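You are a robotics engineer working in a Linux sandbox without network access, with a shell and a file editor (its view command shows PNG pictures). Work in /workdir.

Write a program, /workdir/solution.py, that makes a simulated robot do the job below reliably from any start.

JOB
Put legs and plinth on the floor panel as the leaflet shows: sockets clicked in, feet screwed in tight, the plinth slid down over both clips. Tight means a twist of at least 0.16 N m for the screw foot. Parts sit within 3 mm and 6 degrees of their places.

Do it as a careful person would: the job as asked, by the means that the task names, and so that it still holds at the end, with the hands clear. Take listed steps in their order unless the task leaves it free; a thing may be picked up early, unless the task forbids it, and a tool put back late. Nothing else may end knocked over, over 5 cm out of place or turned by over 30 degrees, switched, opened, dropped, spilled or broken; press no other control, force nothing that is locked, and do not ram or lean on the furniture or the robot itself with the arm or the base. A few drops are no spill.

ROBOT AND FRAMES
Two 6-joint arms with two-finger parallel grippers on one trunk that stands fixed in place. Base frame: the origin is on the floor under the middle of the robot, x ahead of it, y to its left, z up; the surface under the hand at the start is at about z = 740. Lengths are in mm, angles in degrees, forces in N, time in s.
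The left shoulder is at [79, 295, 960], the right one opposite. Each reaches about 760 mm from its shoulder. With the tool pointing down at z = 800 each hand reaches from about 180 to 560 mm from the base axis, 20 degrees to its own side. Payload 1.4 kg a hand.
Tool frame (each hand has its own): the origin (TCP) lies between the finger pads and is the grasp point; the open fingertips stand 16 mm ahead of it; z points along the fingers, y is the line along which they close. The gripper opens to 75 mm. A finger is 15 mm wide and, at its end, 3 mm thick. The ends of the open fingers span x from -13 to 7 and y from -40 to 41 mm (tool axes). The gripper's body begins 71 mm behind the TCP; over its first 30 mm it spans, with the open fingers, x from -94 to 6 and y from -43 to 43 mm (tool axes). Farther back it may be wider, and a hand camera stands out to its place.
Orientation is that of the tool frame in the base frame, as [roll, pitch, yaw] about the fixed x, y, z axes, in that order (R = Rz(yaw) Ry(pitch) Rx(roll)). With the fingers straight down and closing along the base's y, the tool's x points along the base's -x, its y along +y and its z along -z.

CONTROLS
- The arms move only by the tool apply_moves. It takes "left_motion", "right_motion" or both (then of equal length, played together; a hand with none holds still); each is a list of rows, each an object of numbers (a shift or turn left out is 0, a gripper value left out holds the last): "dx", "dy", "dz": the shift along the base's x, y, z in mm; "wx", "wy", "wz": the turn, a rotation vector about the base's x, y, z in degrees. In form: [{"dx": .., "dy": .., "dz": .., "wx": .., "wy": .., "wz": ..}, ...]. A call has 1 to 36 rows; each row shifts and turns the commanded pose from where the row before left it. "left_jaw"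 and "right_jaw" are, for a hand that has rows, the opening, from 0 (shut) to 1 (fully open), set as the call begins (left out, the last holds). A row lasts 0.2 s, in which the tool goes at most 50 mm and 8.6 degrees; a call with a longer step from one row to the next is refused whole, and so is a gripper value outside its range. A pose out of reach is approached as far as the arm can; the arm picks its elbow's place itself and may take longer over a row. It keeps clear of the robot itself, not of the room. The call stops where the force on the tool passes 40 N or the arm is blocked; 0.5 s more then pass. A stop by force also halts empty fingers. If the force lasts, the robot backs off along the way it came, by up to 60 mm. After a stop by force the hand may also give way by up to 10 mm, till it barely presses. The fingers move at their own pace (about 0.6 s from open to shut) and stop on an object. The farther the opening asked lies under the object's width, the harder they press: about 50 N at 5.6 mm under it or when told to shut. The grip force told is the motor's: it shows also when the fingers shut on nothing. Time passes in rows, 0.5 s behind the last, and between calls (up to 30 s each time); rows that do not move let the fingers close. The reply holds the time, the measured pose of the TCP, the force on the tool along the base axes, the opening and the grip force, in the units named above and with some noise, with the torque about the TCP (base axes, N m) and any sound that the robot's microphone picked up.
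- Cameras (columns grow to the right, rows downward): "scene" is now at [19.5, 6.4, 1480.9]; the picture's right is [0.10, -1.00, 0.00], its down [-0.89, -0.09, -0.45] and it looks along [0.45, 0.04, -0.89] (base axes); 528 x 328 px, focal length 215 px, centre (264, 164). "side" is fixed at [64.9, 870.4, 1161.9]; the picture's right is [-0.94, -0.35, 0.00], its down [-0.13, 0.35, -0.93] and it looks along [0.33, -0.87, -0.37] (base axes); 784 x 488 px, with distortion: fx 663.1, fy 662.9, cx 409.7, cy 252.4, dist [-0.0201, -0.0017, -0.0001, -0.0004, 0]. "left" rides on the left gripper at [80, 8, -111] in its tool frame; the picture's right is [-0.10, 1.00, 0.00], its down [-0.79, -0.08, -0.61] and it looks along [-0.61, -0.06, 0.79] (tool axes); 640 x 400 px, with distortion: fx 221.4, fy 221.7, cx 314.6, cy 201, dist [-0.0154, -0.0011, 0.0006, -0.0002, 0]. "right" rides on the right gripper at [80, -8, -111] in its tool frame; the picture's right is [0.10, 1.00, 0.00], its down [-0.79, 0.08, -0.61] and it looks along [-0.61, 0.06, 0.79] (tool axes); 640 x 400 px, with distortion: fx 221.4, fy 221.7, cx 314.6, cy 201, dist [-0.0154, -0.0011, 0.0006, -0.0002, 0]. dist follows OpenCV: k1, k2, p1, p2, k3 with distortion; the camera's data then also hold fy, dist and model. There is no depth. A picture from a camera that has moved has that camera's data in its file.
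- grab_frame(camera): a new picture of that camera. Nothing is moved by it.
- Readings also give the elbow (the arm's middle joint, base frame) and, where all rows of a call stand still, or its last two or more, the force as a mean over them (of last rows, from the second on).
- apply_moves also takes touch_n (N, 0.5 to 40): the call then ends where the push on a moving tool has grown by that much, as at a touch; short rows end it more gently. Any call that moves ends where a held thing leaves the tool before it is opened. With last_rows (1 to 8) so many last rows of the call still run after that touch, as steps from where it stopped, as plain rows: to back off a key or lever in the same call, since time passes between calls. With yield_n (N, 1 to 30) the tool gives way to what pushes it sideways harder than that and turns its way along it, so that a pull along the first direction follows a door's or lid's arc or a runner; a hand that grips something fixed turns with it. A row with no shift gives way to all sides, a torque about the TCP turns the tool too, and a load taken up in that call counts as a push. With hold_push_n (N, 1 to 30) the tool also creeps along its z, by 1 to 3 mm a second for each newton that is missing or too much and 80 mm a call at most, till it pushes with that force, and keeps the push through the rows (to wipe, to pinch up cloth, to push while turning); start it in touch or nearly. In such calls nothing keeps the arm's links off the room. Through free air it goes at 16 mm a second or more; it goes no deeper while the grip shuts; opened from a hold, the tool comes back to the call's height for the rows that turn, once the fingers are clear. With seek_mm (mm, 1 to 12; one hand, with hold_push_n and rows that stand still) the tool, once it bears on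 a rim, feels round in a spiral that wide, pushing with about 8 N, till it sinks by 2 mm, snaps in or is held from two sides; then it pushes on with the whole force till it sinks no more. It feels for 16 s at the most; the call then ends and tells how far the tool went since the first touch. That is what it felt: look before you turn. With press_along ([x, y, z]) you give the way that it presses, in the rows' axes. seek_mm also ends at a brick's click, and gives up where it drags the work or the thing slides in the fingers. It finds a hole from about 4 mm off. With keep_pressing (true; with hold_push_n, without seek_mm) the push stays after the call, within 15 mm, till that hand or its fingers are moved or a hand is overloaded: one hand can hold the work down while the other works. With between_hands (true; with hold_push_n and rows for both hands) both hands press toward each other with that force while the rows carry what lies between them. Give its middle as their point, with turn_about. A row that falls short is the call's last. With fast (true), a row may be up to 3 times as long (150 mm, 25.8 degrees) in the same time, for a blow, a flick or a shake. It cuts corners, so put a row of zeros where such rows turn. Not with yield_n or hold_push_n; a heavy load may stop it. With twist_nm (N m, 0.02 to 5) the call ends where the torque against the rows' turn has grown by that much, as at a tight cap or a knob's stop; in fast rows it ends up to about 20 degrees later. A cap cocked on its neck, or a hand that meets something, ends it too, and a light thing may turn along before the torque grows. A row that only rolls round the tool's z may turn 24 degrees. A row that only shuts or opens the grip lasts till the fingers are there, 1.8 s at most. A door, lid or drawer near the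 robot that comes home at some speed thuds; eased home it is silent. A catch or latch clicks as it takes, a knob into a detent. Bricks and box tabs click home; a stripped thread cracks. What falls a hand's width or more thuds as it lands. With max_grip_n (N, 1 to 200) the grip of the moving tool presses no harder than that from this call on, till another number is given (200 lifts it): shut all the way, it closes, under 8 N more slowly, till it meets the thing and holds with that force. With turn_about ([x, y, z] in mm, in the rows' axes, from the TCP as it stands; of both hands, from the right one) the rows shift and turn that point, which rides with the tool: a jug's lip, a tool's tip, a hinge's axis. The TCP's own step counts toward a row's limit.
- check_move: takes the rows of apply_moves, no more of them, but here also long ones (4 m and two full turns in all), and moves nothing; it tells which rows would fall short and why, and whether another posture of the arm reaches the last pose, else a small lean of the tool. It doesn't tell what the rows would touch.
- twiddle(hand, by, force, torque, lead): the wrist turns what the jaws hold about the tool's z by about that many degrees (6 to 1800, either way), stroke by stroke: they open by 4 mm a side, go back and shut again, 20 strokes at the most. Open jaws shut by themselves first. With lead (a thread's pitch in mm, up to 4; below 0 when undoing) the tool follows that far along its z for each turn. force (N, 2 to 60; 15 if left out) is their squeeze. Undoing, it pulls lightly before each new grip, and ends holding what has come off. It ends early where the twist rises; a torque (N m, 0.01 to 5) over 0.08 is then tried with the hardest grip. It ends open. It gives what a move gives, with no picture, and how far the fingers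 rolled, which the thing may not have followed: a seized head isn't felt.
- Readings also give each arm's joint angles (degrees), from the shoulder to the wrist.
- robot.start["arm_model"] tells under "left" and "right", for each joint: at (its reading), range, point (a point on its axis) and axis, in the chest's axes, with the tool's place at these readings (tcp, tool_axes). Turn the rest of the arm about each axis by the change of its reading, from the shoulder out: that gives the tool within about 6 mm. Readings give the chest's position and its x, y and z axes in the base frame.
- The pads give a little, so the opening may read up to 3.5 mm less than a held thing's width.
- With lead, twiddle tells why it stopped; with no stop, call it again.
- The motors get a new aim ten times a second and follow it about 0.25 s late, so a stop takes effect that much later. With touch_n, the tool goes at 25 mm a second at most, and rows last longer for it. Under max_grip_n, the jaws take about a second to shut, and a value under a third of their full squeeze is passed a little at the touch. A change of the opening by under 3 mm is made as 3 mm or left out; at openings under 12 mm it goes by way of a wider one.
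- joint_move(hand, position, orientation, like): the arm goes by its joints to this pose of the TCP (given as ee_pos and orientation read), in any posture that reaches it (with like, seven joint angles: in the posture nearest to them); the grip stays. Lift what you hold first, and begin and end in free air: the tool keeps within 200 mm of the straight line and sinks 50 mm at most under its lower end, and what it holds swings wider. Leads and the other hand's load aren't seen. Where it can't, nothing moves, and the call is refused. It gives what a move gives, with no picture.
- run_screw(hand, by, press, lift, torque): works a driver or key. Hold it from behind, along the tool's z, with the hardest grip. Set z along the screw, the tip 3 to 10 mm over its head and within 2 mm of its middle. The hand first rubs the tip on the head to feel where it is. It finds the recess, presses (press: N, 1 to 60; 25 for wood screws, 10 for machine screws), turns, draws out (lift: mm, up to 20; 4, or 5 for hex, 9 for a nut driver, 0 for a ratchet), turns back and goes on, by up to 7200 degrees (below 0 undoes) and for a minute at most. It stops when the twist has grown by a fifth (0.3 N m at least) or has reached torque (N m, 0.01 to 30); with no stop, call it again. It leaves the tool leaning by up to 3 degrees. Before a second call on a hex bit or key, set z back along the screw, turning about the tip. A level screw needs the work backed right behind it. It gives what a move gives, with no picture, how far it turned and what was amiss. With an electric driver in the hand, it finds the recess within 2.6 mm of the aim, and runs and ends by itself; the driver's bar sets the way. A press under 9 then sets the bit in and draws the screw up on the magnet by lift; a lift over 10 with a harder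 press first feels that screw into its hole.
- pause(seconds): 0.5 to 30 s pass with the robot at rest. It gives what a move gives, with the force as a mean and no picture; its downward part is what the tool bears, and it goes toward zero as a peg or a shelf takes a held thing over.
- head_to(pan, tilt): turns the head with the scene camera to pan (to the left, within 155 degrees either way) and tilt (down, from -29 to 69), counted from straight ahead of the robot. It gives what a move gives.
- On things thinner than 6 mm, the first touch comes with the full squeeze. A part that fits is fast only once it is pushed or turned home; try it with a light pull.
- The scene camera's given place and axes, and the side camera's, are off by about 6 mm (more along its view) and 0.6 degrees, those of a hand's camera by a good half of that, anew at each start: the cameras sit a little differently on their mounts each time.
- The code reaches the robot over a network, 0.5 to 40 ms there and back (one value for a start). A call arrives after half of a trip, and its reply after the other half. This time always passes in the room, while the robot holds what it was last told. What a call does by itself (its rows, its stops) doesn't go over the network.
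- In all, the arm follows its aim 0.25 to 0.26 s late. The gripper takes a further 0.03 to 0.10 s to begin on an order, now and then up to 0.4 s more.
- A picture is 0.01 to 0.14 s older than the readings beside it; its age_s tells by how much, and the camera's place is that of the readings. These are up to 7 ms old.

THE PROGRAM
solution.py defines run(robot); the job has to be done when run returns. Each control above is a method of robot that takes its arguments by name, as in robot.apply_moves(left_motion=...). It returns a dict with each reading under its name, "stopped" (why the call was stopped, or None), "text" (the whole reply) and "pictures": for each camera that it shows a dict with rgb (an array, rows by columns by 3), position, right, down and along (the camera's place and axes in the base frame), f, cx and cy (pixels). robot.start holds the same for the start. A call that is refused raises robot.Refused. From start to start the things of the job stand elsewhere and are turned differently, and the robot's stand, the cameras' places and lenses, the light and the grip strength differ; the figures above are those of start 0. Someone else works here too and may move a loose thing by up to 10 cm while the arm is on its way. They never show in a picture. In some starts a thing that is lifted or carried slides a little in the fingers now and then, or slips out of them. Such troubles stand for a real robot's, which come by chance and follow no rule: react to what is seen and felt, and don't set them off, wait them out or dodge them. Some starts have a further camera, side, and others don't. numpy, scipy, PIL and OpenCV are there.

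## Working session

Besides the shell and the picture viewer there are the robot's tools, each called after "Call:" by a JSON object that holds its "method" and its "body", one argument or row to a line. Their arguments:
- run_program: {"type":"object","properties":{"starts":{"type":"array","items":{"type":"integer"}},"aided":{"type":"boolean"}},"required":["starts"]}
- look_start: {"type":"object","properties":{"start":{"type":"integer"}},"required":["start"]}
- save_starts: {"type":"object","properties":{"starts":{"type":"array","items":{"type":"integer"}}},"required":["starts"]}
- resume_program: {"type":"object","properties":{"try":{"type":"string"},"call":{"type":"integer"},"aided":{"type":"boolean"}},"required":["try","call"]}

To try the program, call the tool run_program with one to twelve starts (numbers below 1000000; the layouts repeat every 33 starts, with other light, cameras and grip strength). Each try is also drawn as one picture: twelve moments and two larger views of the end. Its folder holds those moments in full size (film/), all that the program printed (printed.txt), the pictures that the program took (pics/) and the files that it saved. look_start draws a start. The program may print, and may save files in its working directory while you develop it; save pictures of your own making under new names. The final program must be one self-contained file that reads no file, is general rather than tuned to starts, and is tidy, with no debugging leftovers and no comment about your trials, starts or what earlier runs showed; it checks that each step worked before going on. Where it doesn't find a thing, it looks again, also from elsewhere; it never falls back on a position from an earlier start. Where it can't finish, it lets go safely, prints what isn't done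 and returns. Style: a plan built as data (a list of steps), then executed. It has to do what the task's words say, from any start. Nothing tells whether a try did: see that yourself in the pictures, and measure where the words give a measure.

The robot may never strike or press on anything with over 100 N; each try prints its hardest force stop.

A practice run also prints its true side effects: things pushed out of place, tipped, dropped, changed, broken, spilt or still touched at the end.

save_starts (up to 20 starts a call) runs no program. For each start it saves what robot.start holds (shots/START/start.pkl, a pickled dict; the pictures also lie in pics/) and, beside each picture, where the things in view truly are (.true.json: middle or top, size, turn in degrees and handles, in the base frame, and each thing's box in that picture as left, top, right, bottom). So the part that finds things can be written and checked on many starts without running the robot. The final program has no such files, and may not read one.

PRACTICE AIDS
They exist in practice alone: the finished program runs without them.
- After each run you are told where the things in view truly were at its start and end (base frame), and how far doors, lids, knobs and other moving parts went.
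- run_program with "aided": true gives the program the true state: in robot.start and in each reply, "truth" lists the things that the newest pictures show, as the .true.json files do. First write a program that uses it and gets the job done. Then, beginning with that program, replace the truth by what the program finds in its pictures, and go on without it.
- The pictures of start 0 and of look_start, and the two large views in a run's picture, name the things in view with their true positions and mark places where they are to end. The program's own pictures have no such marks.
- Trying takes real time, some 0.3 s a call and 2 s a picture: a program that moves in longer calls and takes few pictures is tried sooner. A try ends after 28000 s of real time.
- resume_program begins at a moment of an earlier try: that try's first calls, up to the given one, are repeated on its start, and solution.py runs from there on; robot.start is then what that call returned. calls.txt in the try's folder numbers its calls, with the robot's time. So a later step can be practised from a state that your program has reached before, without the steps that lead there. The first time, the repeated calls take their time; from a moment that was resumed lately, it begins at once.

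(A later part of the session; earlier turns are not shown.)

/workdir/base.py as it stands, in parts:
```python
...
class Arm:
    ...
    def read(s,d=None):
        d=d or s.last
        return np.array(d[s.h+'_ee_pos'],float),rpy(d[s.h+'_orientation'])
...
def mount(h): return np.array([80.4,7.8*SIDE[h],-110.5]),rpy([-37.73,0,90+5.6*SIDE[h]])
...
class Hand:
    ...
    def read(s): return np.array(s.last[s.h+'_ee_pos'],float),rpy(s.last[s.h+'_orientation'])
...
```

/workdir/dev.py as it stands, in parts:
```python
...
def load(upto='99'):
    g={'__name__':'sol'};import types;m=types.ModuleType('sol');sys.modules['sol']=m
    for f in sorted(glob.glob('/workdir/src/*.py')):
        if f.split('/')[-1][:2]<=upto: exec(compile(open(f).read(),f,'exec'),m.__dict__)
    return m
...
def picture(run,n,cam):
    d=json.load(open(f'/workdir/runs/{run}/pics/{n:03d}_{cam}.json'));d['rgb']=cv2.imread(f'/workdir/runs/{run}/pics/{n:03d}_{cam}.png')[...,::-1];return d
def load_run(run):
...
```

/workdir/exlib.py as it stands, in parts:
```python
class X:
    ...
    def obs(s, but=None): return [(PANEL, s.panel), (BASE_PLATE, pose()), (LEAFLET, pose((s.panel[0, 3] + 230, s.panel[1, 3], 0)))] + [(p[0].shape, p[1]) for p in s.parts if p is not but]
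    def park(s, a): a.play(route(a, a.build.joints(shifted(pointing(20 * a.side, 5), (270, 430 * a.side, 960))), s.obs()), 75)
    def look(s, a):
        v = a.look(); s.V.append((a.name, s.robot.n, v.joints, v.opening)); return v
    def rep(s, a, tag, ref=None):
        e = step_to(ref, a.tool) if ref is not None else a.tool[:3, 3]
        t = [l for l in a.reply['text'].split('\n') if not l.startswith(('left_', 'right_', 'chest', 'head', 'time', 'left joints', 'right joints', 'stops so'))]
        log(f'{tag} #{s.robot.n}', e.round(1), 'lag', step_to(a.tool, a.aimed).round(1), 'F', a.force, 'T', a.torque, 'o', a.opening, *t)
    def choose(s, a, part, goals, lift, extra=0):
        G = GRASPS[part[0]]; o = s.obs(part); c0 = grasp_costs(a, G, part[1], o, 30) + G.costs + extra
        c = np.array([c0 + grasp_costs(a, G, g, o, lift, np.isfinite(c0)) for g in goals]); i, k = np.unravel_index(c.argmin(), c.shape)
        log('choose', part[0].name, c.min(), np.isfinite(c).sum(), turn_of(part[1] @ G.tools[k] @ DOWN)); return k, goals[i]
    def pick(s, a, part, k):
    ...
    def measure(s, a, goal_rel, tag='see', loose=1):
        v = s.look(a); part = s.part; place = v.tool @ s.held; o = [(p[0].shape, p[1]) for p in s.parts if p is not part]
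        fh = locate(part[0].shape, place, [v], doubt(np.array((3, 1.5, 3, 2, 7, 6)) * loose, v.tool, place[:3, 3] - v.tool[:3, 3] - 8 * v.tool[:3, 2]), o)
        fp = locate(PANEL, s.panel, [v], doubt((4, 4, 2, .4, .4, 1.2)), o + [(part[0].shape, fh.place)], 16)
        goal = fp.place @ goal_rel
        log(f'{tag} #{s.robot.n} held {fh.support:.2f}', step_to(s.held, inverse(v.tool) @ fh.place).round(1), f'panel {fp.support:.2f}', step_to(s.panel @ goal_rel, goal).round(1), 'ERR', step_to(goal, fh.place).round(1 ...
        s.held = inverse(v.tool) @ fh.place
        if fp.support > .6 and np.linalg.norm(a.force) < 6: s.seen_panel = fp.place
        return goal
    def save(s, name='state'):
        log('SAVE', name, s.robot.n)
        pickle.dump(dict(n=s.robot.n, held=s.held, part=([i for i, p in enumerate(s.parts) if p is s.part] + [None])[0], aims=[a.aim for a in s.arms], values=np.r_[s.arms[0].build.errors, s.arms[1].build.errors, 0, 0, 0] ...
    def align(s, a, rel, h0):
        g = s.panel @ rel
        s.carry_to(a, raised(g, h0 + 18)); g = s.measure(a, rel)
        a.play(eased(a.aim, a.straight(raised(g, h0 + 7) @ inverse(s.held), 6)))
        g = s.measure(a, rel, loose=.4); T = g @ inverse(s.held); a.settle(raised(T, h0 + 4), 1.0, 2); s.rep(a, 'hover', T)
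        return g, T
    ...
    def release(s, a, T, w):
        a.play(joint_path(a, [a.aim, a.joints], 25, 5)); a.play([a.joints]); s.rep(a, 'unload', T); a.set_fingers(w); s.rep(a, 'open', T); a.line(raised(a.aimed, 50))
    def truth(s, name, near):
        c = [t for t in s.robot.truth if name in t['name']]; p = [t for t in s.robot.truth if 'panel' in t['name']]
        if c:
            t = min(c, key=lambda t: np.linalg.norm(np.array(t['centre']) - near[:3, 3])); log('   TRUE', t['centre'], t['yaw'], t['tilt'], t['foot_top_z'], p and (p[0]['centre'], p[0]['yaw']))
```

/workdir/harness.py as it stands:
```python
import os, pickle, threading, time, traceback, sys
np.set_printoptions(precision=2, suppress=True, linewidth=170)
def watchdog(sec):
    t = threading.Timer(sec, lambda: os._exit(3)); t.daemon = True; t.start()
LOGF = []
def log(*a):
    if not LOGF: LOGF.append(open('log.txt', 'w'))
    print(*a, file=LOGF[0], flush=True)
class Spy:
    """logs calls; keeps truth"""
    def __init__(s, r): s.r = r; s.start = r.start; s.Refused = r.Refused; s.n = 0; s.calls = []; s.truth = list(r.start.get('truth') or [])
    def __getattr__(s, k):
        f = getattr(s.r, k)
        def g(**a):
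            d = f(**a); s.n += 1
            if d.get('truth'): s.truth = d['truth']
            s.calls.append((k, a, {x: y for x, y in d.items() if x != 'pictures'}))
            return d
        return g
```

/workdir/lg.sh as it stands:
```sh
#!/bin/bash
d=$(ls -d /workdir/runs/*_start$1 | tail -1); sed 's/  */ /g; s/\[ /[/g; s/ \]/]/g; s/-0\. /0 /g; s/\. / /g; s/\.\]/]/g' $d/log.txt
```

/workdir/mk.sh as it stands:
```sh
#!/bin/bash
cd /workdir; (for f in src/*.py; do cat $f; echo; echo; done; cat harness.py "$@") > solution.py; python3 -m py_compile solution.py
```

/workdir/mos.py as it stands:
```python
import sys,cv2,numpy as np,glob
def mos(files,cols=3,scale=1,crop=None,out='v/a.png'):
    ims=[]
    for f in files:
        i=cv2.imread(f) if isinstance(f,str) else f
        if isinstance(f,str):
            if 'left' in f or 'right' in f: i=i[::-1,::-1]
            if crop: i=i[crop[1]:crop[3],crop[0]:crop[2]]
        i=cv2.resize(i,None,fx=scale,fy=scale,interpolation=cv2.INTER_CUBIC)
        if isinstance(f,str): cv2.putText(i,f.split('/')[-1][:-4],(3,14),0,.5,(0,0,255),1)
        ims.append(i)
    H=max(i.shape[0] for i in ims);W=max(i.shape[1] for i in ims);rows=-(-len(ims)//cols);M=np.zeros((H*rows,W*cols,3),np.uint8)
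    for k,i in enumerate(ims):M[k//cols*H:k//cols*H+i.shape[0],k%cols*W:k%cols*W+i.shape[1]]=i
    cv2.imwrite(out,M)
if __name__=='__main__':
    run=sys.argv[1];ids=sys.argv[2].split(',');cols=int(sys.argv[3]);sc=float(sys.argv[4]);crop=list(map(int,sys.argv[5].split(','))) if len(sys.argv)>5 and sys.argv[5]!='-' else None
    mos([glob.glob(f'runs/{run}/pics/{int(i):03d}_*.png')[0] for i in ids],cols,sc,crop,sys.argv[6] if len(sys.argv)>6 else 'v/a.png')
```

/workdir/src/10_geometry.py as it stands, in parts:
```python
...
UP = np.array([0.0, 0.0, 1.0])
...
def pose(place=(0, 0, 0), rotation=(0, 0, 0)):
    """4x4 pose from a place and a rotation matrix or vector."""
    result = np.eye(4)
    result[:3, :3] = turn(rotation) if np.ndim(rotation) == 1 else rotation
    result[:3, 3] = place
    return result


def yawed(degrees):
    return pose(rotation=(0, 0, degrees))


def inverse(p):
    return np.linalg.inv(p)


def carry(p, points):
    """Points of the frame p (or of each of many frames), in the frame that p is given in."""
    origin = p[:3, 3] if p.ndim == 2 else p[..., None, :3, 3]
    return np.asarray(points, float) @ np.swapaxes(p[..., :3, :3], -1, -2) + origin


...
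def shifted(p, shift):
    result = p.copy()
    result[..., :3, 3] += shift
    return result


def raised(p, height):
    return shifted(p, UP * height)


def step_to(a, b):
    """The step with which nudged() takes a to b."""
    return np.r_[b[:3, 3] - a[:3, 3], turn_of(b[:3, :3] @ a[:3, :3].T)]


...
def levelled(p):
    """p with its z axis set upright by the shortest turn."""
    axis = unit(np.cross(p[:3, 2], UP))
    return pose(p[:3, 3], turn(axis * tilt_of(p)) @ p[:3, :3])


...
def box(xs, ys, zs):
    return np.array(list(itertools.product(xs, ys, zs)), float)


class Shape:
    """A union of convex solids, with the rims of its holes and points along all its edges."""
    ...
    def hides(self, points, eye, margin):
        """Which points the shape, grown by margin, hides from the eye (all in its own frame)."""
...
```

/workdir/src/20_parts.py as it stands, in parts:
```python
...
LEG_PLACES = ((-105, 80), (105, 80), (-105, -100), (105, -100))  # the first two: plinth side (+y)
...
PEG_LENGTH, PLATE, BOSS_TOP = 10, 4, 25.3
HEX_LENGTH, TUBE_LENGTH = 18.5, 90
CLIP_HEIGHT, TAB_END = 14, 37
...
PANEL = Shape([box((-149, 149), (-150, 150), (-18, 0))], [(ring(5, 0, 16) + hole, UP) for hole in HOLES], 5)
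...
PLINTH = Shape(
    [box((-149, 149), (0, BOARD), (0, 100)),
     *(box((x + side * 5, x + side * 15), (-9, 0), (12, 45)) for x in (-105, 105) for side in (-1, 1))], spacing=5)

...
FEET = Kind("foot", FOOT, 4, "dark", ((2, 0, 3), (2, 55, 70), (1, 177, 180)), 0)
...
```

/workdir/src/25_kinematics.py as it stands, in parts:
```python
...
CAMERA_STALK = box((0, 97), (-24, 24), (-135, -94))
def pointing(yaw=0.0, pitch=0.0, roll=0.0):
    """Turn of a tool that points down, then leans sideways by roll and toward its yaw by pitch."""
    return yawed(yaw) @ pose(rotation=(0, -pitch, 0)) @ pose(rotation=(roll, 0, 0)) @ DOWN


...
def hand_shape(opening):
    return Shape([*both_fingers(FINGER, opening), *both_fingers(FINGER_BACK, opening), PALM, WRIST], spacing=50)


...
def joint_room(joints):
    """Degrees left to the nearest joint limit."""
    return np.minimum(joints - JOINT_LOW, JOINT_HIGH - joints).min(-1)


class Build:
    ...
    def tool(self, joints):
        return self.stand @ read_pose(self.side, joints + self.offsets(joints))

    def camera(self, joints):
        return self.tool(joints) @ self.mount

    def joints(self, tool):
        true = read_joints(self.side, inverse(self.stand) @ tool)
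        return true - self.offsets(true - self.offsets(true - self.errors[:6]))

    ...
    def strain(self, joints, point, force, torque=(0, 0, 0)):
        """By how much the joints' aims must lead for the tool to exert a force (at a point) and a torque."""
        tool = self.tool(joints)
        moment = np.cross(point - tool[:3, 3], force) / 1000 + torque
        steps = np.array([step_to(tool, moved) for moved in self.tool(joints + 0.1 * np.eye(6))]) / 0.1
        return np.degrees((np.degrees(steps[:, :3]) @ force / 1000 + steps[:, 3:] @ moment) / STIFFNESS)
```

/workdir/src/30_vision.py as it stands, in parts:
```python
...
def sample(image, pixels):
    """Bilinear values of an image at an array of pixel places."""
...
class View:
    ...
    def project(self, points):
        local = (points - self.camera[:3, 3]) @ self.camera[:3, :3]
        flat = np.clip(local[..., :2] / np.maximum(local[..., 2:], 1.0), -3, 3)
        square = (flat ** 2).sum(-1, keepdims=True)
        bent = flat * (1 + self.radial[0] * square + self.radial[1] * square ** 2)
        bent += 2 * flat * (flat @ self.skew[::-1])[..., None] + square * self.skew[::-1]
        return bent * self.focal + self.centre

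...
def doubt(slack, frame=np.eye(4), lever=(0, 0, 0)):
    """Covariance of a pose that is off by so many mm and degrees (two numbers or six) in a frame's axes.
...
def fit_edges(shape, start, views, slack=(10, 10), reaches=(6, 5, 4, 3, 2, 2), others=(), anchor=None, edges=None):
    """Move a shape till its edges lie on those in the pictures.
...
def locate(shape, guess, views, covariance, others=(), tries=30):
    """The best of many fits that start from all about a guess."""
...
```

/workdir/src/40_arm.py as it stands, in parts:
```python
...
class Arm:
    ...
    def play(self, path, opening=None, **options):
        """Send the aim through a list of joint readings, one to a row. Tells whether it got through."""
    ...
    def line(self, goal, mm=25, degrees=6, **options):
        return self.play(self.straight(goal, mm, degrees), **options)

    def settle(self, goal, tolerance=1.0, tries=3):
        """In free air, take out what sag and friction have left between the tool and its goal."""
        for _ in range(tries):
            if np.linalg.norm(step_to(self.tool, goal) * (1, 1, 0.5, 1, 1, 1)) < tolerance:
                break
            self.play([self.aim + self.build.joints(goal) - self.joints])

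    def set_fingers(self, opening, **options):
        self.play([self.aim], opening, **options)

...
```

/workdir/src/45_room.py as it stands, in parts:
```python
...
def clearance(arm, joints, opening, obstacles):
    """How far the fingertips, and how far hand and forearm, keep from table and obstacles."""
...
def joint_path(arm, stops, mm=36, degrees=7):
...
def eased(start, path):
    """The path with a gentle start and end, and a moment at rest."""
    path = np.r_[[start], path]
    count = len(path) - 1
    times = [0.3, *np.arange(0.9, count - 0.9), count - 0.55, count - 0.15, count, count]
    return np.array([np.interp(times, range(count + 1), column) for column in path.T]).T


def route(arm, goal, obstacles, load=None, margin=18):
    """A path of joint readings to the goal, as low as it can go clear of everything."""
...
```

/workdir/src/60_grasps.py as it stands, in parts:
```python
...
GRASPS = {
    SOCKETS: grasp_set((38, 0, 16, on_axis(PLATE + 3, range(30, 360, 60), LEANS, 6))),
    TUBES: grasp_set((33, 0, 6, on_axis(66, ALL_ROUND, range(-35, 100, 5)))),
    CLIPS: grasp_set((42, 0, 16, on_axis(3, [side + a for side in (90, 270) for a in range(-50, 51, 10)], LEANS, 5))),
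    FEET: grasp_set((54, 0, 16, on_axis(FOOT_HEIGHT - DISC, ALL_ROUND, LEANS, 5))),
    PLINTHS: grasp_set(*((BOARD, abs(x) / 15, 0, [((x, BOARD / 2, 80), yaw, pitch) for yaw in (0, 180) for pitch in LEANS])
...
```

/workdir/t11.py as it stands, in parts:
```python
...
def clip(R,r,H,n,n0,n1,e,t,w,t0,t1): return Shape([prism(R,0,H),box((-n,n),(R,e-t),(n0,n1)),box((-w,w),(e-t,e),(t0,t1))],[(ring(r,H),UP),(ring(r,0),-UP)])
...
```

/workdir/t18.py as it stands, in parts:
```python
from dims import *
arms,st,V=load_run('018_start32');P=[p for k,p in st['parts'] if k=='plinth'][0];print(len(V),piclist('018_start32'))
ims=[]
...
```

View /workdir/v/a.png

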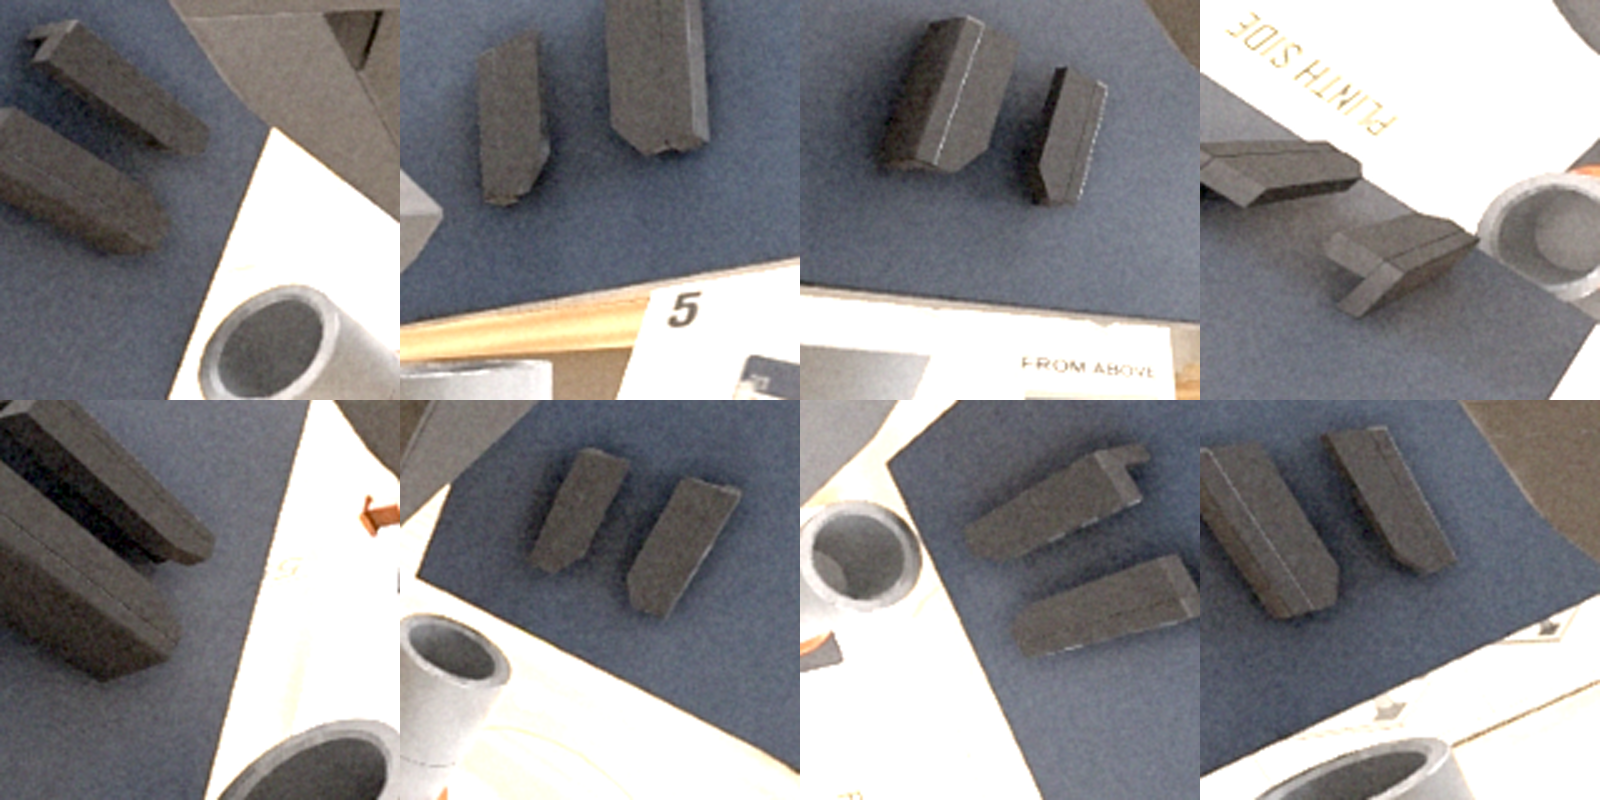

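```bash
cd /workdir; cat > t19.py <<'EOF'
from dims import *
arms,st,V=load_run('018_start32');P=[p for k,p in st['parts'] if k=='plinth'][0]
B=Shape([box((-149,149),(0,16),(0,100))],spacing=5);W=V[2:]
f=locate(B,P,W,doubt((4,2)));print(f.support,step_to(P,f.place));P=f.place
ims=[]
for v in [W[i] for i in (1,2,5,7)]:
    Q=fit_edges(B,P,[v],(1.5,.4)).place
    X,Z=np.meshgrid(np.arange(-135,-75,.15),np.arange(70,-2,-.15));pts=carry(Q,np.stack([X,0*X-9,Z],-1).reshape(-1,3))
    im=sample(picture('018_start32',v.n,'left')['rgb'].astype(np.float32),v.project(pts).reshape(*X.shape,2))[...,::-1]
    im=np.ascontiguousarray((255*np.clip(im/80,0,1)**.8).astype(np.uint8))
    for x in range(-130,-75,5): cv2.line(im,(int((x+135)/.15),0),(int((x+135)/.15),480 if x==-105 else 12),(0,0,255),1)
    for z in range(0,70,10): cv2.line(im,(0,int((70-z)/.15)),(400,int((70-z)/.15)),(0,200,255),1);cv2.putText(im,str(z),(2,int((70-z)/.15)-2),0,.4,(0,0,255))
    ims.append(im);print(carry(inverse(Q),[v.camera[:3,3]]))
mos(ims,4,1)
EOF
python3 t19.py
```

```text
0.21589372986213162 [-0.12  0.92 -2.21  1.21  0.98  0.12]
[[ -66.48 -150.97   -7.23]]
[[-189.88 -132.92  -12.51]]
[[ -91.6  -165.67   74.36]]
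[[-164.47 -155.86   43.44]]
```

```bash
cd /workdir; sed -i 's/f=locate(B,P,W,doubt((4,2)))/f=locate(B,raised(P,6),W[1:3]+W[5:],doubt((7,4)),tries=150);f=fit_edges(B,f.place,W,(3,2))/' t19.py; python3 t19.py
```

```text
0.5160046308345038 [3.41 1.44 8.74 0.99 0.61 0.2 ]
[[ -67.07 -153.42  -19.26]]
[[-190.42 -135.39  -20.46]]
[[ -90.16 -168.39   65.79]]
[[-164.2  -158.29   33.52]]
```

View /workdir/v/a.png

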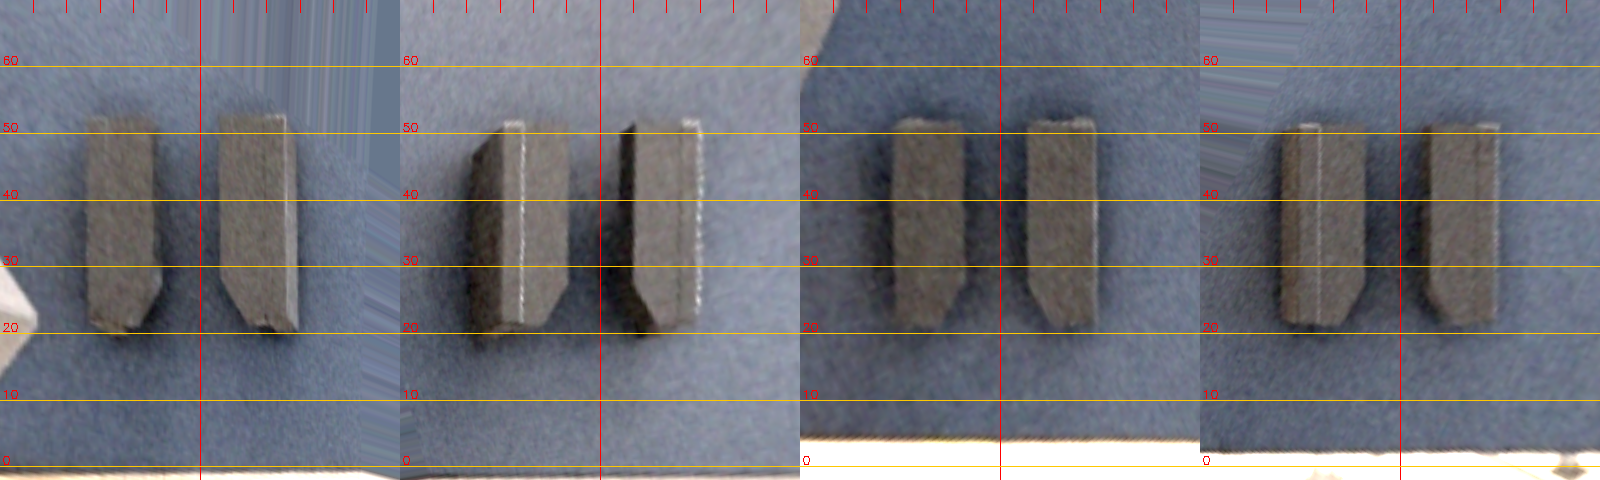

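```bash
cd /workdir; python3 - <<'EOF'
from dev import *
st=pickle.load(open('runs/018_start32/state.pkl','rb'))
for i,c in enumerate(st['calls'][:22]):
    if 'time' in c[2]: print(i+292,list(c[1])[:1],c[2]['time'],c[2]['right_ee_pos'],c[2]['right_orientation'],c[2]['right_force'],[(t['centre'],t['tilt']) for t in c[2].get('truth',[]) if 'short' in t['name']])
    else: print(i+292,[(t['centre'],t['tilt']) for t in c[2].get('truth',[]) if 'short' in t['name']])
EOF
```

```text
292 ['right_motion'] 467.0 [339.4, -378.1, 881.6] [179.0, 33.7, -179.3] [0.1, -0.4, 1.0] [([353.0, -375.0, 799.0], 0)]
293 [([353.0, -375.0, 799.0], 0)]
294 ['right_motion'] 468.2 [357.4, -380.4, 855.3] [178.4, 33.8, -179.9] [-0.2, 0.2, 1.8] [([353.0, -375.0, 799.0], 0)]
295 ['right_motion'] 470.2 [356.9, -378.2, 827.8] [178.4, 33.8, -179.9] [0.1, 0.2, 0.4] [([353.0, -375.0, 799.0], 0)]
296 ['right_motion'] 470.9 [355.0, -380.3, 823.8] [179.0, 33.9, 179.9] [0.3, -1.2, 0.3] [([353.0, -375.0, 799.0], 0)]
297 ['right_motion'] 472.0 [355.2, -379.5, 823.7] [178.8, 33.9, 180.0] [0.8, -0.4, 0.0] [([353.0, -376.0, 799.0], 0)]
298 ['right_motion'] 473.4 [343.0, -377.1, 852.5] [178.2, 30.7, 179.5] [1.3, -0.1, -3.6] [([339.0, -374.0, 827.0], 3)]
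299 ['right_motion'] 474.5 [343.6, -377.2, 913.2] [178.1, 30.6, 179.3] [0.9, 1.0, -3.9] [([340.0, -374.0, 887.0], 3)]
300 ['right_motion'] 479.3 [459.5, 31.6, 944.1] [171.8, 31.0, -95.6] [-0.9, 0.1, -4.6] [([454.0, 33.0, 914.0], 7)]
301 [([454.0, 33.0, 914.0], 7)]
302 ['left_motion'] 489.5 [460.1, 32.2, 950.4] [172.5, 31.5, -95.2] [-0.3, -1.2, -3.3] [([456.0, 34.0, 922.0], 6)]
303 ['left_motion'] 490.9 [460.1, 32.2, 951.2] [172.6, 31.6, -95.1] [-0.3, -1.1, -2.9] [([456.0, 34.0, 922.0], 6)]
304 [([456.0, 34.0, 922.0], 6)]
305 ['left_motion'] 493.1 [460.0, 32.2, 951.3] [172.6, 31.6, -95.1] [-2.1, 0.4, -3.7] [([456.0, 34.0, 923.0], 6)]
306 ['left_motion'] 500.0 [460.0, 32.0, 952.2] [172.6, 31.6, -95.1] [-1.2, -1.3, -1.4] [([456.0, 34.0, 923.0], 6)]
307 ['left_motion'] 502.2 [460.2, 32.0, 952.0] [172.6, 31.6, -95.1] [-0.5, -1.0, -2.6] [([456.0, 34.0, 923.0], 6)]
308 [([456.0, 34.0, 923.0], 6)]
309 ['left_motion'] 504.4 [460.4, 32.0, 952.3] [172.8, 31.7, -95.1] [-0.7, -0.3, -2.2] [([456.0, 34.0, 924.0], 5)]
310 ['left_motion'] 512.2 [460.5, 32.1, 952.0] [172.7, 31.7, -95.1] [-0.2, 0.3, -2.5] [([456.0, 34.0, 924.0], 5)]
311 ['left_motion'] 513.1 [460.5, 32.1, 952.0] [172.7, 31.7, -95.1] [0.1, -1.3, -2.6] [([456.0, 34.0, 924.0], 5)]
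312 ['left_motion'] 515.2 [460.5, 31.8, 948.9] [172.4, 31.4, -95.3] [-0.2, -0.5, -3.2] [([456.0, 34.0, 920.0], 6)]
313 [([456.0, 34.0, 920.0], 6)]
```

```bash
cd /workdir; python3 mos.py 018_start32 346,373 2 1.2
```

```text
(no output)
```

View /workdir/v/a.png

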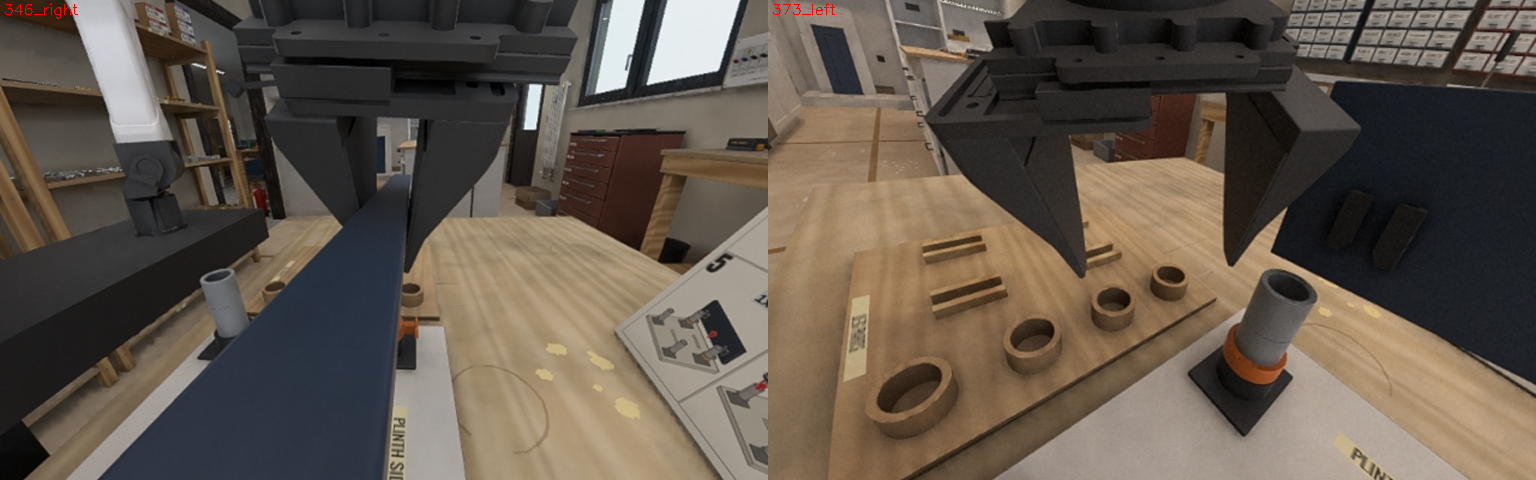

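```bash
cd /workdir; python3 - <<'EOF'
s=open('src/20_parts.py').read()
s=s.replace("(x + side * 5, x + side * 15), (-9, 0), (12, 45))","(x + side * 4.7, x + side * 14.7), (-9, 0), (21, 51))").replace("TUBE_LENGTH = 18.5, 90","TUBE_LENGTH = 18.5, 90")
open('src/20_parts.py','w').write(s)
EOF
cat > e9.py <<'EOF'
def run(robot):
    watchdog(2500); robot = Spy(robot); x = X(robot, '018_start32/p0.pkl'); a = x.arms[1]; b = x.arms[0]
    try:
        part = x.part; rel = pose((0, 80 + 37, 0)); g = x.panel @ rel; out = g[:3, 1]; P = shifted(raised(g, 50), out * 14)
        W = lambda q: a.build.strain(q, carry(a.build.tool(q) @ x.held, [(0, 8, 50)])[0], UP * 3.0)
        def go(place, push=0, mm=8):
            q = a.build.joints(place @ inverse(x.held)); a.play(eased(a.aim, joint_path(a, [a.aim, q + W(q) + a.build.strain(q, carry(place, [(0, 0, 30)])[0], -out * push) + a.trim], mm, 3)))
        a.trim = 0; go(P, mm=20); x.rep(a, 'over', P @ inverse(x.held))
        part[1] = P; r = np.random.default_rng(0); C = []; marks = np.r_[carry(P, box((-149, -105, 105, 149), (0,), (0, 50))), carry(x.panel, box((-149, 149), (50, 150), (0,)))]
        O = x.obs() + [(hand_shape(14), a.tool), (Shape([CAMERA_STALK]), a.tool)]
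        for k in range(6000):
            T = shifted(pointing(r.uniform(-120, 120), r.uniform(-30, 60), r.uniform(-40, 40)), r.uniform((200, -50, 880), (500, 400, 1000))); q = b.build.joints(T)
            if joint_room(q) < 6: continue
            cam = T @ b.build.mount; l = carry(inverse(cam), marks); sh = (np.abs(l[:, :2]) < l[:, 2:] * (1.3, .82)).all(1) & ~hand_shape(75).hides(carry(inverse(T), marks), b.build.mount[:3, 3], 3)
            if carry(inverse(P), [cam[:3, 3]])[0, 1] < -80: C.append(((sh / np.linalg.norm(l, axis=1) ** .5).sum(), q, sh.sum()))
        C = sorted(C, key=lambda c: -c[0])[:100]; ok = np.minimum(*clearance(b, np.array([c[1] for c in C]), 75, O)) > 30; c = [c for c, o in zip(C, ok) if o][0]; log(c, b.build.tool(c[1])[:3, 3])
        b.play(route(b, c[1], O), 75)
        def see(tag, loose=1):
            v = x.look(b); a.play([a.aim]); place = a.tool @ x.held; o = [(p[0].shape, p[1]) for p in x.parts if p is not part] + [(hand_shape(14), a.tool)]
            fh = locate(PLINTH, place, [v], doubt(np.array((3, 3, 3, 1, 2, 1)) * loose, place), o); fp = locate(PANEL, x.panel, [v], doubt((3, 3, 2, .4, .4, .6)), o + [(PLINTH, fh.place)], 16)
            goal = fp.place @ rel; log(f'{tag} #{robot.n} held {fh.support:.2f}', step_to(place, fh.place).round(1), f'panel {fp.support:.2f}', step_to(g, goal).round(1), 'ERR', step_to(goal, fh.place).round(1))
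            x.held = inverse(a.tool) @ fh.place; x.truth('short', place); return goal
        G = see('see'); T = G @ inverse(x.held); P = shifted(raised(G, 27), out * 14); go(P); a.settle(P @ inverse(x.held)); x.rep(a, 'beside', T)
        G = see('see', .5); T = G @ inverse(x.held); P = shifted(raised(G, 27), out * 4); go(P, mm=4); a.settle(P @ inverse(x.held)); x.rep(a, 'near', T)
        q = a.build.joints(P @ inverse(x.held)); a.trim = a.aim - q - W(q); log('trim', a.trim)
        go(raised(G, 27), 2.5, 4); x.rep(a, 'against', T); see('see', .4); x.save('p1')
        for h in (17, 8, 0, -10):
            go(raised(G, h), 2.5, 3); x.rep(a, f'down{h}', T)
        see('see', .4)
        x.release(a, T, 40); a.line(raised(a.aimed, 40)); part[1] = g; x.look(b); x.truth('short', g); x.park(a); x.park(b); x.save('p2')
    except Exception: log(traceback.format_exc())
    x.save()
EOF
./mk.sh exlib.py e9.py
```

```text
(no output)
```

Call:
{"method": "resume_program", "body": {
  "try": "018_start32",
  "call": 301,
  "aided": true
}}

```text
start 32: the program ran to its end; ended at 524 s after 31 calls; force stops 0; side effects: none; picture: runs/019_start32/film.png
truly, at the start (base frame, mm): floor panel middle [360.0, 50.0, 749.0], turned -90.0 degrees; leg tube middle [215.0, 382.0, 794.0], turned 129.0 degrees; plinth clip middle [575.0, -206.0, 747.0], turned 137.0 degrees; leg tube middle [370.0, 242.0, 794.0], turned -81.0 degrees; plinth clip middle [457.0, -293.0, 756.0], turned 8.0 degrees; leg tube middle [376.0, 305.0, 794.0], turned 161.0 degrees; leg tube middle [553.0, 320.0, 785.0], turned -108.0 degrees; short plinth middle [353.0, -375.0, 799.0], turned 2.0 degrees; leg socket middle [340.0, 509.0, 758.0], turned -88.0 degrees; leg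 socket middle [503.0, 474.0, 763.0], turned -126.0 degrees; leg socket middle [356.0, 394.0, 767.0], turned -159.0 degrees; leg socket middle [447.0, 364.0, 768.0], turned -13.0 degrees; screw foot middle [256.0, -197.0, 771.0], turned -88.0 degrees; screw foot middle [258.0, -284.0, 771.0], turned -88.0 degrees; screw foot middle [343.0, -195.0, 771.0], turned -88.0 degrees; screw foot middle [345.0, -282.0, 771.0], turned -88.0 degrees
truly, at the end (base frame, mm): floor panel middle [359.0, 53.0, 749.0], turned -90.0 degrees; leg tube middle [260.0, 159.0, 809.0], turned 89.0 degrees; plinth clip middle [445.0, -53.0, 791.0], turned 89.0 degrees; leg tube middle [258.0, -51.0, 809.0], turned -151.0 degrees; plinth clip middle [447.0, 157.0, 791.0], turned 91.0 degrees; leg tube middle [439.0, 158.0, 809.0], turned 90.0 degrees; leg tube middle [437.0, -52.0, 809.0], turned -150.0 degrees; short plinth middle [532.0, 54.0, 765.0], turned 89.0 degrees; leg socket middle [260.0, 159.0, 766.0], turned -90.0 degrees; leg socket middle [258.0, -51.0, 766.0], turned 90.0 degrees; leg socket middle [438.0, -52.0, 766.0], turned 90.0 degrees; leg socket middle [439.0, 158.0, 766.0], turned -90.0 degrees; screw foot middle [255.0, -196.0, 771.0], turned -88.0 degrees; screw foot middle [258.0, -283.0, 771.0], turned -88.0 degrees; screw foot middle [342.0, -194.0, 771.0], turned -88.0 degrees; screw foot middle [345.0, -281.0, 771.0], turned -88.0 degrees
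```

```bash
cd /workdir; ./lg.sh 32
```

```text
over #302 [-0.6 2.3 -3.5 -0.1 0.5 0.2] lag [5.4 3.6 20 2.3 -2.5 0.2] F [1.6 0.4 -3.2] T [-0.01 0.02 -0.03] o 15.8
(np.float64(0.6867907790339874), array([1.29, 26.03, 94.09, 48.7 , 59.94, -19.58]), np.int64(12)) [446.12 218.56 897.07]
see #305 held 0.69 [-0.7 -3.1 0.4 0 -0.5 -0.1] panel 0.75 [-1.6 -1.8 1 0 0 -0.6] ERR [13.8 0.6 45.8 -0.1 0.1 0.6]
 TRUE [492.0, 55.0, 855.0] 90.0 0 [805.0, 905.0] ([359.0, 53.0, 749.0], -90.0)
beside #309 [14.3 0.2 28.5 0 0 -0.1] lag [5.5 4.6 19.9 2.5 -2.3 0.4] F [1.7 -0.2 -2.7] T [0.01 0.02 -0.01] o 15.8
see #311 held 0.71 [0.6 -0.2 0 0 0 -0] panel 0.63 [-0.6 -1.8 0.9 -0.1 -0.2 -0.3] ERR [13.9 0 28.7 0.1 0.1 -0.5]
 TRUE [493.0, 54.0, 838.0] 90.0 0 [787.0, 888.0] ([359.0, 53.0, 749.0], -90.0)
near #315 [5.8 2 34.7 0.3 -0.6 0.1] lag [3.9 5.7 17.9 2.5 -2.2 0.3] F [-0.7 0.2 -4.2] T [0.01 -0.01 0.03] o 15.8
trim [0.06 -1.19 0.43 -0.34 -0.1 0.06]
against #316 [-2.7 1 30.1 0 0.6 -0.1] lag [-12 6.8 15.8 2 1.5 0.9] F [3.2 0.8 -2.8] T [0.01 -0.11 -0.13] o 15.8
see #318 held 0.66 [2.1 -1.4 0.5 0.1 -0.1 -0.2] panel 0.72 [-0.9 -1.8 1 -0.1 -0.1 -0.4] ERR [-1.2 -0.5 30.7 0.1 0.4 -0.2]
 TRUE [478.0, 53.0, 839.0] 90.0 1 [789.0, 890.0] ([359.0, 53.0, 749.0], -90.0)
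SAVE p1 318
down17 #319 [-3.1 1.4 24.7 0.1 0.4 -0.1] lag [-13.2 7.9 10.4 1.8 1.8 1] F [2.4 -0.1 -2.3] T [0 -0.1 -0.07] o 15.8
down8 #320 [-3.6 1.9 19.4 0.2 0.2 -0.2] lag [-12.5 7.5 6.6 1.7 2 1.1] F [2.6 0.1 -2.2] T [-0.04 -0.1 -0.08] o 15.8
down0 #321 [-3.4 2.7 15.6 0.3 0 -0] lag [-12.5 6.8 2.2 1.6 2.3 0.9] F [2.9 0.3 0.7] T [-0.28 -0.05 0.05] o 15.8
down-10 #322 [-3 3.2 14.6 0.6 -0.3 -0.1] lag [-12.8 6.5 -7.1 1.3 2.6 1] F [0.9 -2.1 1.2] T [-0.24 -0.01 0.07] o 15.8
see #324 held 0.68 [0.7 -1.2 0.3 -0.6 -0.1 -0.2] panel 0.69 [-0.6 -1.6 1 -0.1 -0.1 -0.4] ERR [0.3 1.4 15.3 0 -0.6 -0.3]
 TRUE [479.0, 55.0, 825.0] 90.0 0 [774.0, 875.0] ([359.0, 53.0, 749.0], -90.0)
unload #326 [-0.7 3.1 14.5 0.1 -0.4 -0.2] lag [-0.9 -0.6 0.4 0 -0.1 -0.1] F [-1.5 -0.9 -0.4] T [0.19 0.04 0.02] o 15.8
open #327 [-0.5 3 14.6 0 -0.4 -0.2] lag [-1.1 -0.5 0.3 0.1 -0.1 -0.1] F [-0.5 -1.3 -0.4] T [0.02 0.05 0.01] o 39.8
 TRUE [532.0, 54.0, 765.0] 89.0 105 [740.0, 790.0] ([359.0, 53.0, 749.0], -90.0)
SAVE p2 332
SAVE state 332
```

```bash
cd /workdir; cat > e10.py <<'EOF'
def run(robot):
    watchdog(2500); robot = Spy(robot); x = X(robot, '019_start32/p1.pkl'); a = x.arms[1]; b = x.arms[0]
    a.joints = a.aim; a.play([a.aim])
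    try:
        part = x.part; rel = pose((0, 80 + 37, 0)); G = shifted(x.panel @ rel, (-.9, -1.8, 1)); out = G[:3, 1]; T = G @ inverse(x.held)
        def q_of(place, push=0, down=0):
            q = a.build.joints(place @ inverse(x.held)); return q + a.build.strain(q, carry(place, [(0, 8, 50)])[0], UP * (3.0 - down)) + a.build.strain(q, carry(place, [(0, 0, 30)])[0], -out * push)
        for h, dn, amp in ((20, 0, 0), (14, 2, 4), (10, 3, 7), (4, 3, 7), (0, 4, 7), (0, 6, 0)):
            q0 = a.aim; t = np.arange(1, 17)
            path = [q0 + (q_of(raised(G, h), 2, dn) - q0) * min(1, k / 6) + q_of(G @ pose((amp * np.sin(k * np.pi / 4), 0, 0))) - q_of(G) for k in t]
            a.play(np.array(path)); x.rep(a, f'down{h}', T); x.look(b); x.truth('short', G)
            if step_to(T, a.tool)[2] < 2: break
        for pull in (0, -2, -4, 0):
            a.play(joint_path(a, [a.aim, q_of(G, pull, 3)], 6, 2)); x.rep(a, f'pull{pull}', T)
        x.release(a, T, 40); a.line(raised(a.aimed, 40)); part[1] = G; x.look(b); x.truth('short', G); x.park(a); x.park(b); x.save('p2')
    except Exception: log(traceback.format_exc())
    x.save()
EOF
sed -i 's/a.note(robot.start); a.aim = st\[.aims.\]\[k\] if state else a.joints/a.aim = st["aims"][k] if state else None; a.note(robot.start if "left_ee_pos" in robot.start else robot.pause(seconds=.5)); a.aim = a.aim if state else a.joints/' exlib.py
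sed -i 's/robot.n = st.get(.n., 0)/robot.n += st.get("n", 0)/' exlib.py
./mk.sh exlib.py e10.py
```

```text
(no output)
```

Call:
{"method": "resume_program", "body": {
  "try": "019_start32",
  "call": 318,
  "aided": true
}}

```text
start 32: the program ran to its end; ended at 532 s after 19 calls; force stops 0; side effects: none; picture: runs/020_start32/film.png
truly, at the start (base frame, mm): floor panel middle [360.0, 50.0, 749.0], turned -90.0 degrees; leg tube middle [215.0, 382.0, 794.0], turned 129.0 degrees; plinth clip middle [575.0, -206.0, 747.0], turned 137.0 degrees; leg tube middle [370.0, 242.0, 794.0], turned -81.0 degrees; plinth clip middle [457.0, -293.0, 756.0], turned 8.0 degrees; leg tube middle [376.0, 305.0, 794.0], turned 161.0 degrees; leg tube middle [553.0, 320.0, 785.0], turned -108.0 degrees; short plinth middle [353.0, -375.0, 799.0], turned 2.0 degrees; leg socket middle [340.0, 509.0, 758.0], turned -88.0 degrees; leg socket middle [503.0, 474.0, 763.0], turned -126.0 degrees; leg socket middle [356.0, 394.0, 767.0], turned -159.0 degrees; leg socket middle [447.0, 364.0, 768.0], turned -13.0 degrees; screw foot middle [256.0, -197.0, 771.0], turned -88.0 degrees; screw foot middle [258.0, -284.0, 771.0], turned -88.0 degrees; screw foot middle [343.0, -195.0, 771.0], turned -88.0 degrees; screw foot middle [345.0, -282.0, 771.0], turned -88.0 degrees
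truly, at the end (base frame, mm): floor panel middle [359.0, 53.0, 749.0], turned -90.0 degrees; leg tube middle [260.0, 159.0, 809.0], turned 89.0 degrees; plinth clip middle [447.0, -52.0, 791.0], turned 90.0 degrees; leg tube middle [258.0, -51.0, 809.0], turned -151.0 degrees; plinth clip middle [448.0, 157.0, 791.0], turned 90.0 degrees; leg tube middle [440.0, 158.0, 809.0], turned 90.0 degrees; leg tube middle [438.0, -52.0, 809.0], turned -150.0 degrees; short plinth middle [482.0, 53.0, 808.0], turned 90.0 degrees; leg socket middle [260.0, 159.0, 766.0], turned -90.0 degrees; leg socket middle [258.0, -51.0, 766.0], turned 90.0 degrees; leg socket middle [438.0, -52.0, 766.0], turned 90.0 degrees; leg socket middle [440.0, 158.0, 766.0], turned -90.0 degrees; screw foot middle [255.0, -196.0, 771.0], turned -88.0 degrees; screw foot middle [258.0, -283.0, 771.0], turned -88.0 degrees; screw foot middle [342.0, -194.0, 771.0], turned -88.0 degrees; screw foot middle [345.0, -281.0, 771.0], turned -88.0 degrees
```

```bash
cd /workdir; ./lg.sh 32
```

```text
down20 #320 [-0.7 -0.6 24.2 0 0.3 -0.6] lag [-10.1 6.8 6.7 1.5 1.6 1.2] F [1.2 -0.2 -2.3] T [-0.02 -0.1 -0.05] o 15.8
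 TRUE [478.0, 53.0, 833.0] 90.0 1 [783.0, 884.0] ([359.0, 53.0, 749.0], -90.0)
down14 #322 [-0.3 -2 3.3 -1.3 1 -0.6] lag [-14.3 3.9 11.2 1.3 2.3 0.9] F [5.9 2.2 -3.6] T [-0.02 -0.13 -0.06] o 15.8
 TRUE [478.0, 51.0, 812.0] 90.0 2 [759.0, 865.0] ([359.0, 53.0, 749.0], -90.0)
down10 #324 [-0.8 -1.3 0.8 -1 1 -0.4] lag [-15.8 1 4.5 0.3 2.9 0.6] F [3.3 0.8 -2.4] T [0.15 -0.1 -0.14] o 15.8
 TRUE [478.0, 52.0, 810.0] 90.0 1 [758.0, 861.0] ([359.0, 53.0, 749.0], -90.0)
pull0 #326 [0.3 -1.7 -0.8 -0.6 0.6 -0.4] lag [-0.3 1.7 0.8 0.6 -0.6 0.4] F [3.6 1.6 -0.6] T [-0.02 0.02 -0.12] o 15.8
pull-2 #327 [5.2 -2.5 -0.7 -0.5 -0.7 -0.7] lag [11.5 2.6 6.4 1.2 -3.2 0.4] F [0.7 1.5 1] T [-0.27 0.14 -0.06] o 15.8
pull-4 #328 [7.4 -3.4 -1.3 -0.6 -0.4 -0.8] lag [25.9 3.2 13.7 1.8 -7.3 0.1] F [-7 -2.7 -0.9] T [0.25 0.11 -0.15] o 15.8
pull0 #329 [3.5 -0.2 -0.9 -0.5 -0.2 -0.4] lag [-3.5 0.2 0.9 0.5 0.2 0.4] F [4.6 3.1 -0.3] T [-0.31 0.05 0.01] o 15.8
unload #331 [4.1 -0.2 -0.9 -0.8 0.2 -0.6] lag [-0.2 -0.1 -0.4 0.1 -0.2 -0] F [-1.7 -1.8 -1.3] T [0.24 -0.05 0] o 15.8
open #332 [5.8 0.9 -0.2 -0.7 0 -0.6] lag [-1.9 -1.2 -1.2 0 0 0] F [-4.4 -3.2 0] T [0.03 -0.04 0] o 39.8
 TRUE [482.0, 53.0, 808.0] 90.0 0 [758.0, 858.0] ([359.0, 53.0, 749.0], -90.0)
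SAVE p2 337
SAVE state 337
```

```bash
cd /workdir; cat > e11.py <<'EOF'
def run(robot):
    watchdog(2500); robot = Spy(robot); x = X(robot, '020_start32/p2.pkl'); a = x.arms[1]
    try:
        part = sorted([p for p in x.parts if p[0] is FEET], key=lambda p: -p[1][1, 3] - p[1][0, 3])[0]; part[1] = levelled(part[1]); leg = 1
        rels = [pose((*LEG_PLACES[leg], 96), (0, 0, y)) for y in range(0, 360, 30)]
        k, g = x.choose(a, part, [x.panel @ r for r in rels], 20, extra=np.abs(tilts(GRASPS[FEET].tools)) / 3); rel = inverse(x.panel) @ g
        x.pick(a, part, k); g, T = x.align(a, rel, 0); log(a.joints)
        for h in (-4, -8, -12, -16, -22):
            a.line(raised(T, h), 3); x.rep(a, f'down{h}', T)
        x.measure(a, rel, loose=.4); x.truth('foot', g); x.save('f0')
        here = a.tool; C = here @ x.held; w = 64
        def at(angle, dz=0, load=0):
            q = a.build.joints(raised(pose(C[:3, 3]) @ yawed(angle) @ pose(-C[:3, 3]) @ here, dz)); return q + a.build.strain(q, C[:3, 3], -UP * load)
        log('room', [(t, int(joint_room(at(t)))) for t in range(-120, 121, 30)]); dz = 0
        for s in range(5):
            for ang in (-20, -40, -60):
                a.play(joint_path(a, [a.aim, at(ang, dz, 3)], 20, 6)); x.rep(a, f'turn{s},{ang}', T)
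            a.play([at(-60, dz)]); dz = step_to(here, a.tool)[2]; x.look(a); x.truth('foot', g)
            a.set_fingers(w); a.play(np.array([at(t, dz) for t in np.linspace(-60, 60, 18)[1:]])); a.settle(a.build.tool(at(60, dz))); a.set_fingers(0); x.rep(a, 'regrip', T)
            a.play(np.array([at(t, dz, 3) for t in np.linspace(60, 0, 10)[1:]])); x.rep(a, 'mid', T)
        x.save('f1')
    except Exception: log(traceback.format_exc())
    x.save()
def tilts(T): return np.degrees(np.arccos(-T[:, 2, 2]))
EOF
./mk.sh exlib.py e11.py
```

```text
(no output)
```

Call:
{"method": "resume_program", "body": {
  "try": "020_start32",
  "call": 337,
  "aided": true
}}

```text
start 32: the program ran to its end; ended at 638 s after 81 calls; force stops 0; side effects: plinth foot2 is still touched; picture: runs/021_start32/film.png
truly, at the start (base frame, mm): floor panel middle [360.0, 50.0, 749.0], turned -90.0 degrees; leg tube middle [215.0, 382.0, 794.0], turned 129.0 degrees; plinth clip middle [575.0, -206.0, 747.0], turned 137.0 degrees; leg tube middle [370.0, 242.0, 794.0], turned -81.0 degrees; plinth clip middle [457.0, -293.0, 756.0], turned 8.0 degrees; leg tube middle [376.0, 305.0, 794.0], turned 161.0 degrees; leg tube middle [553.0, 320.0, 785.0], turned -108.0 degrees; short plinth middle [353.0, -375.0, 799.0], turned 2.0 degrees; leg socket middle [340.0, 509.0, 758.0], turned -88.0 degrees; leg socket middle [503.0, 474.0, 763.0], turned -126.0 degrees; leg socket middle [356.0, 394.0, 767.0], turned -159.0 degrees; leg socket middle [447.0, 364.0, 768.0], turned -13.0 degrees; screw foot middle [256.0, -197.0, 771.0], turned -88.0 degrees; screw foot middle [258.0, -284.0, 771.0], turned -88.0 degrees; screw foot middle [343.0, -195.0, 771.0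], turned -88.0 degrees; screw foot middle [345.0, -282.0, 771.0], turned -88.0 degrees
truly, at the end (base frame, mm): floor panel middle [358.0, 50.0, 749.0], turned -91.0 degrees; leg tube middle [260.0, 157.0, 809.0], turned 88.0 degrees; plinth clip middle [445.0, -51.0, 796.0], turned 84.0 degrees; leg tube middle [256.0, -53.0, 809.0], turned -152.0 degrees; plinth clip middle [449.0, 154.0, 791.0], turned 90.0 degrees; leg tube middle [440.0, 154.0, 809.0], turned 89.0 degrees; leg tube middle [438.0, -48.0, 814.0], turned -152.0 degrees; short plinth middle [481.0, 50.0, 808.0], turned 89.0 degrees; leg socket middle [260.0, 157.0, 766.0], turned -91.0 degrees; leg socket middle [256.0, -53.0, 766.0], turned 89.0 degrees; leg socket middle [436.0, -54.0, 771.0], turned 89.0 degrees; leg socket middle [440.0, 154.0, 766.0], turned -91.0 degrees; screw foot middle [255.0, -196.0, 771.0], turned -88.0 degrees; screw foot middle [258.0, -283.0, 771.0], turned -88.0 degrees; screw foot middle [441.0, -40.0, 863.0], turned -61.0 degrees; screw foot middle [345.0, -281.0, 771.0], turned -88.0 degrees
```

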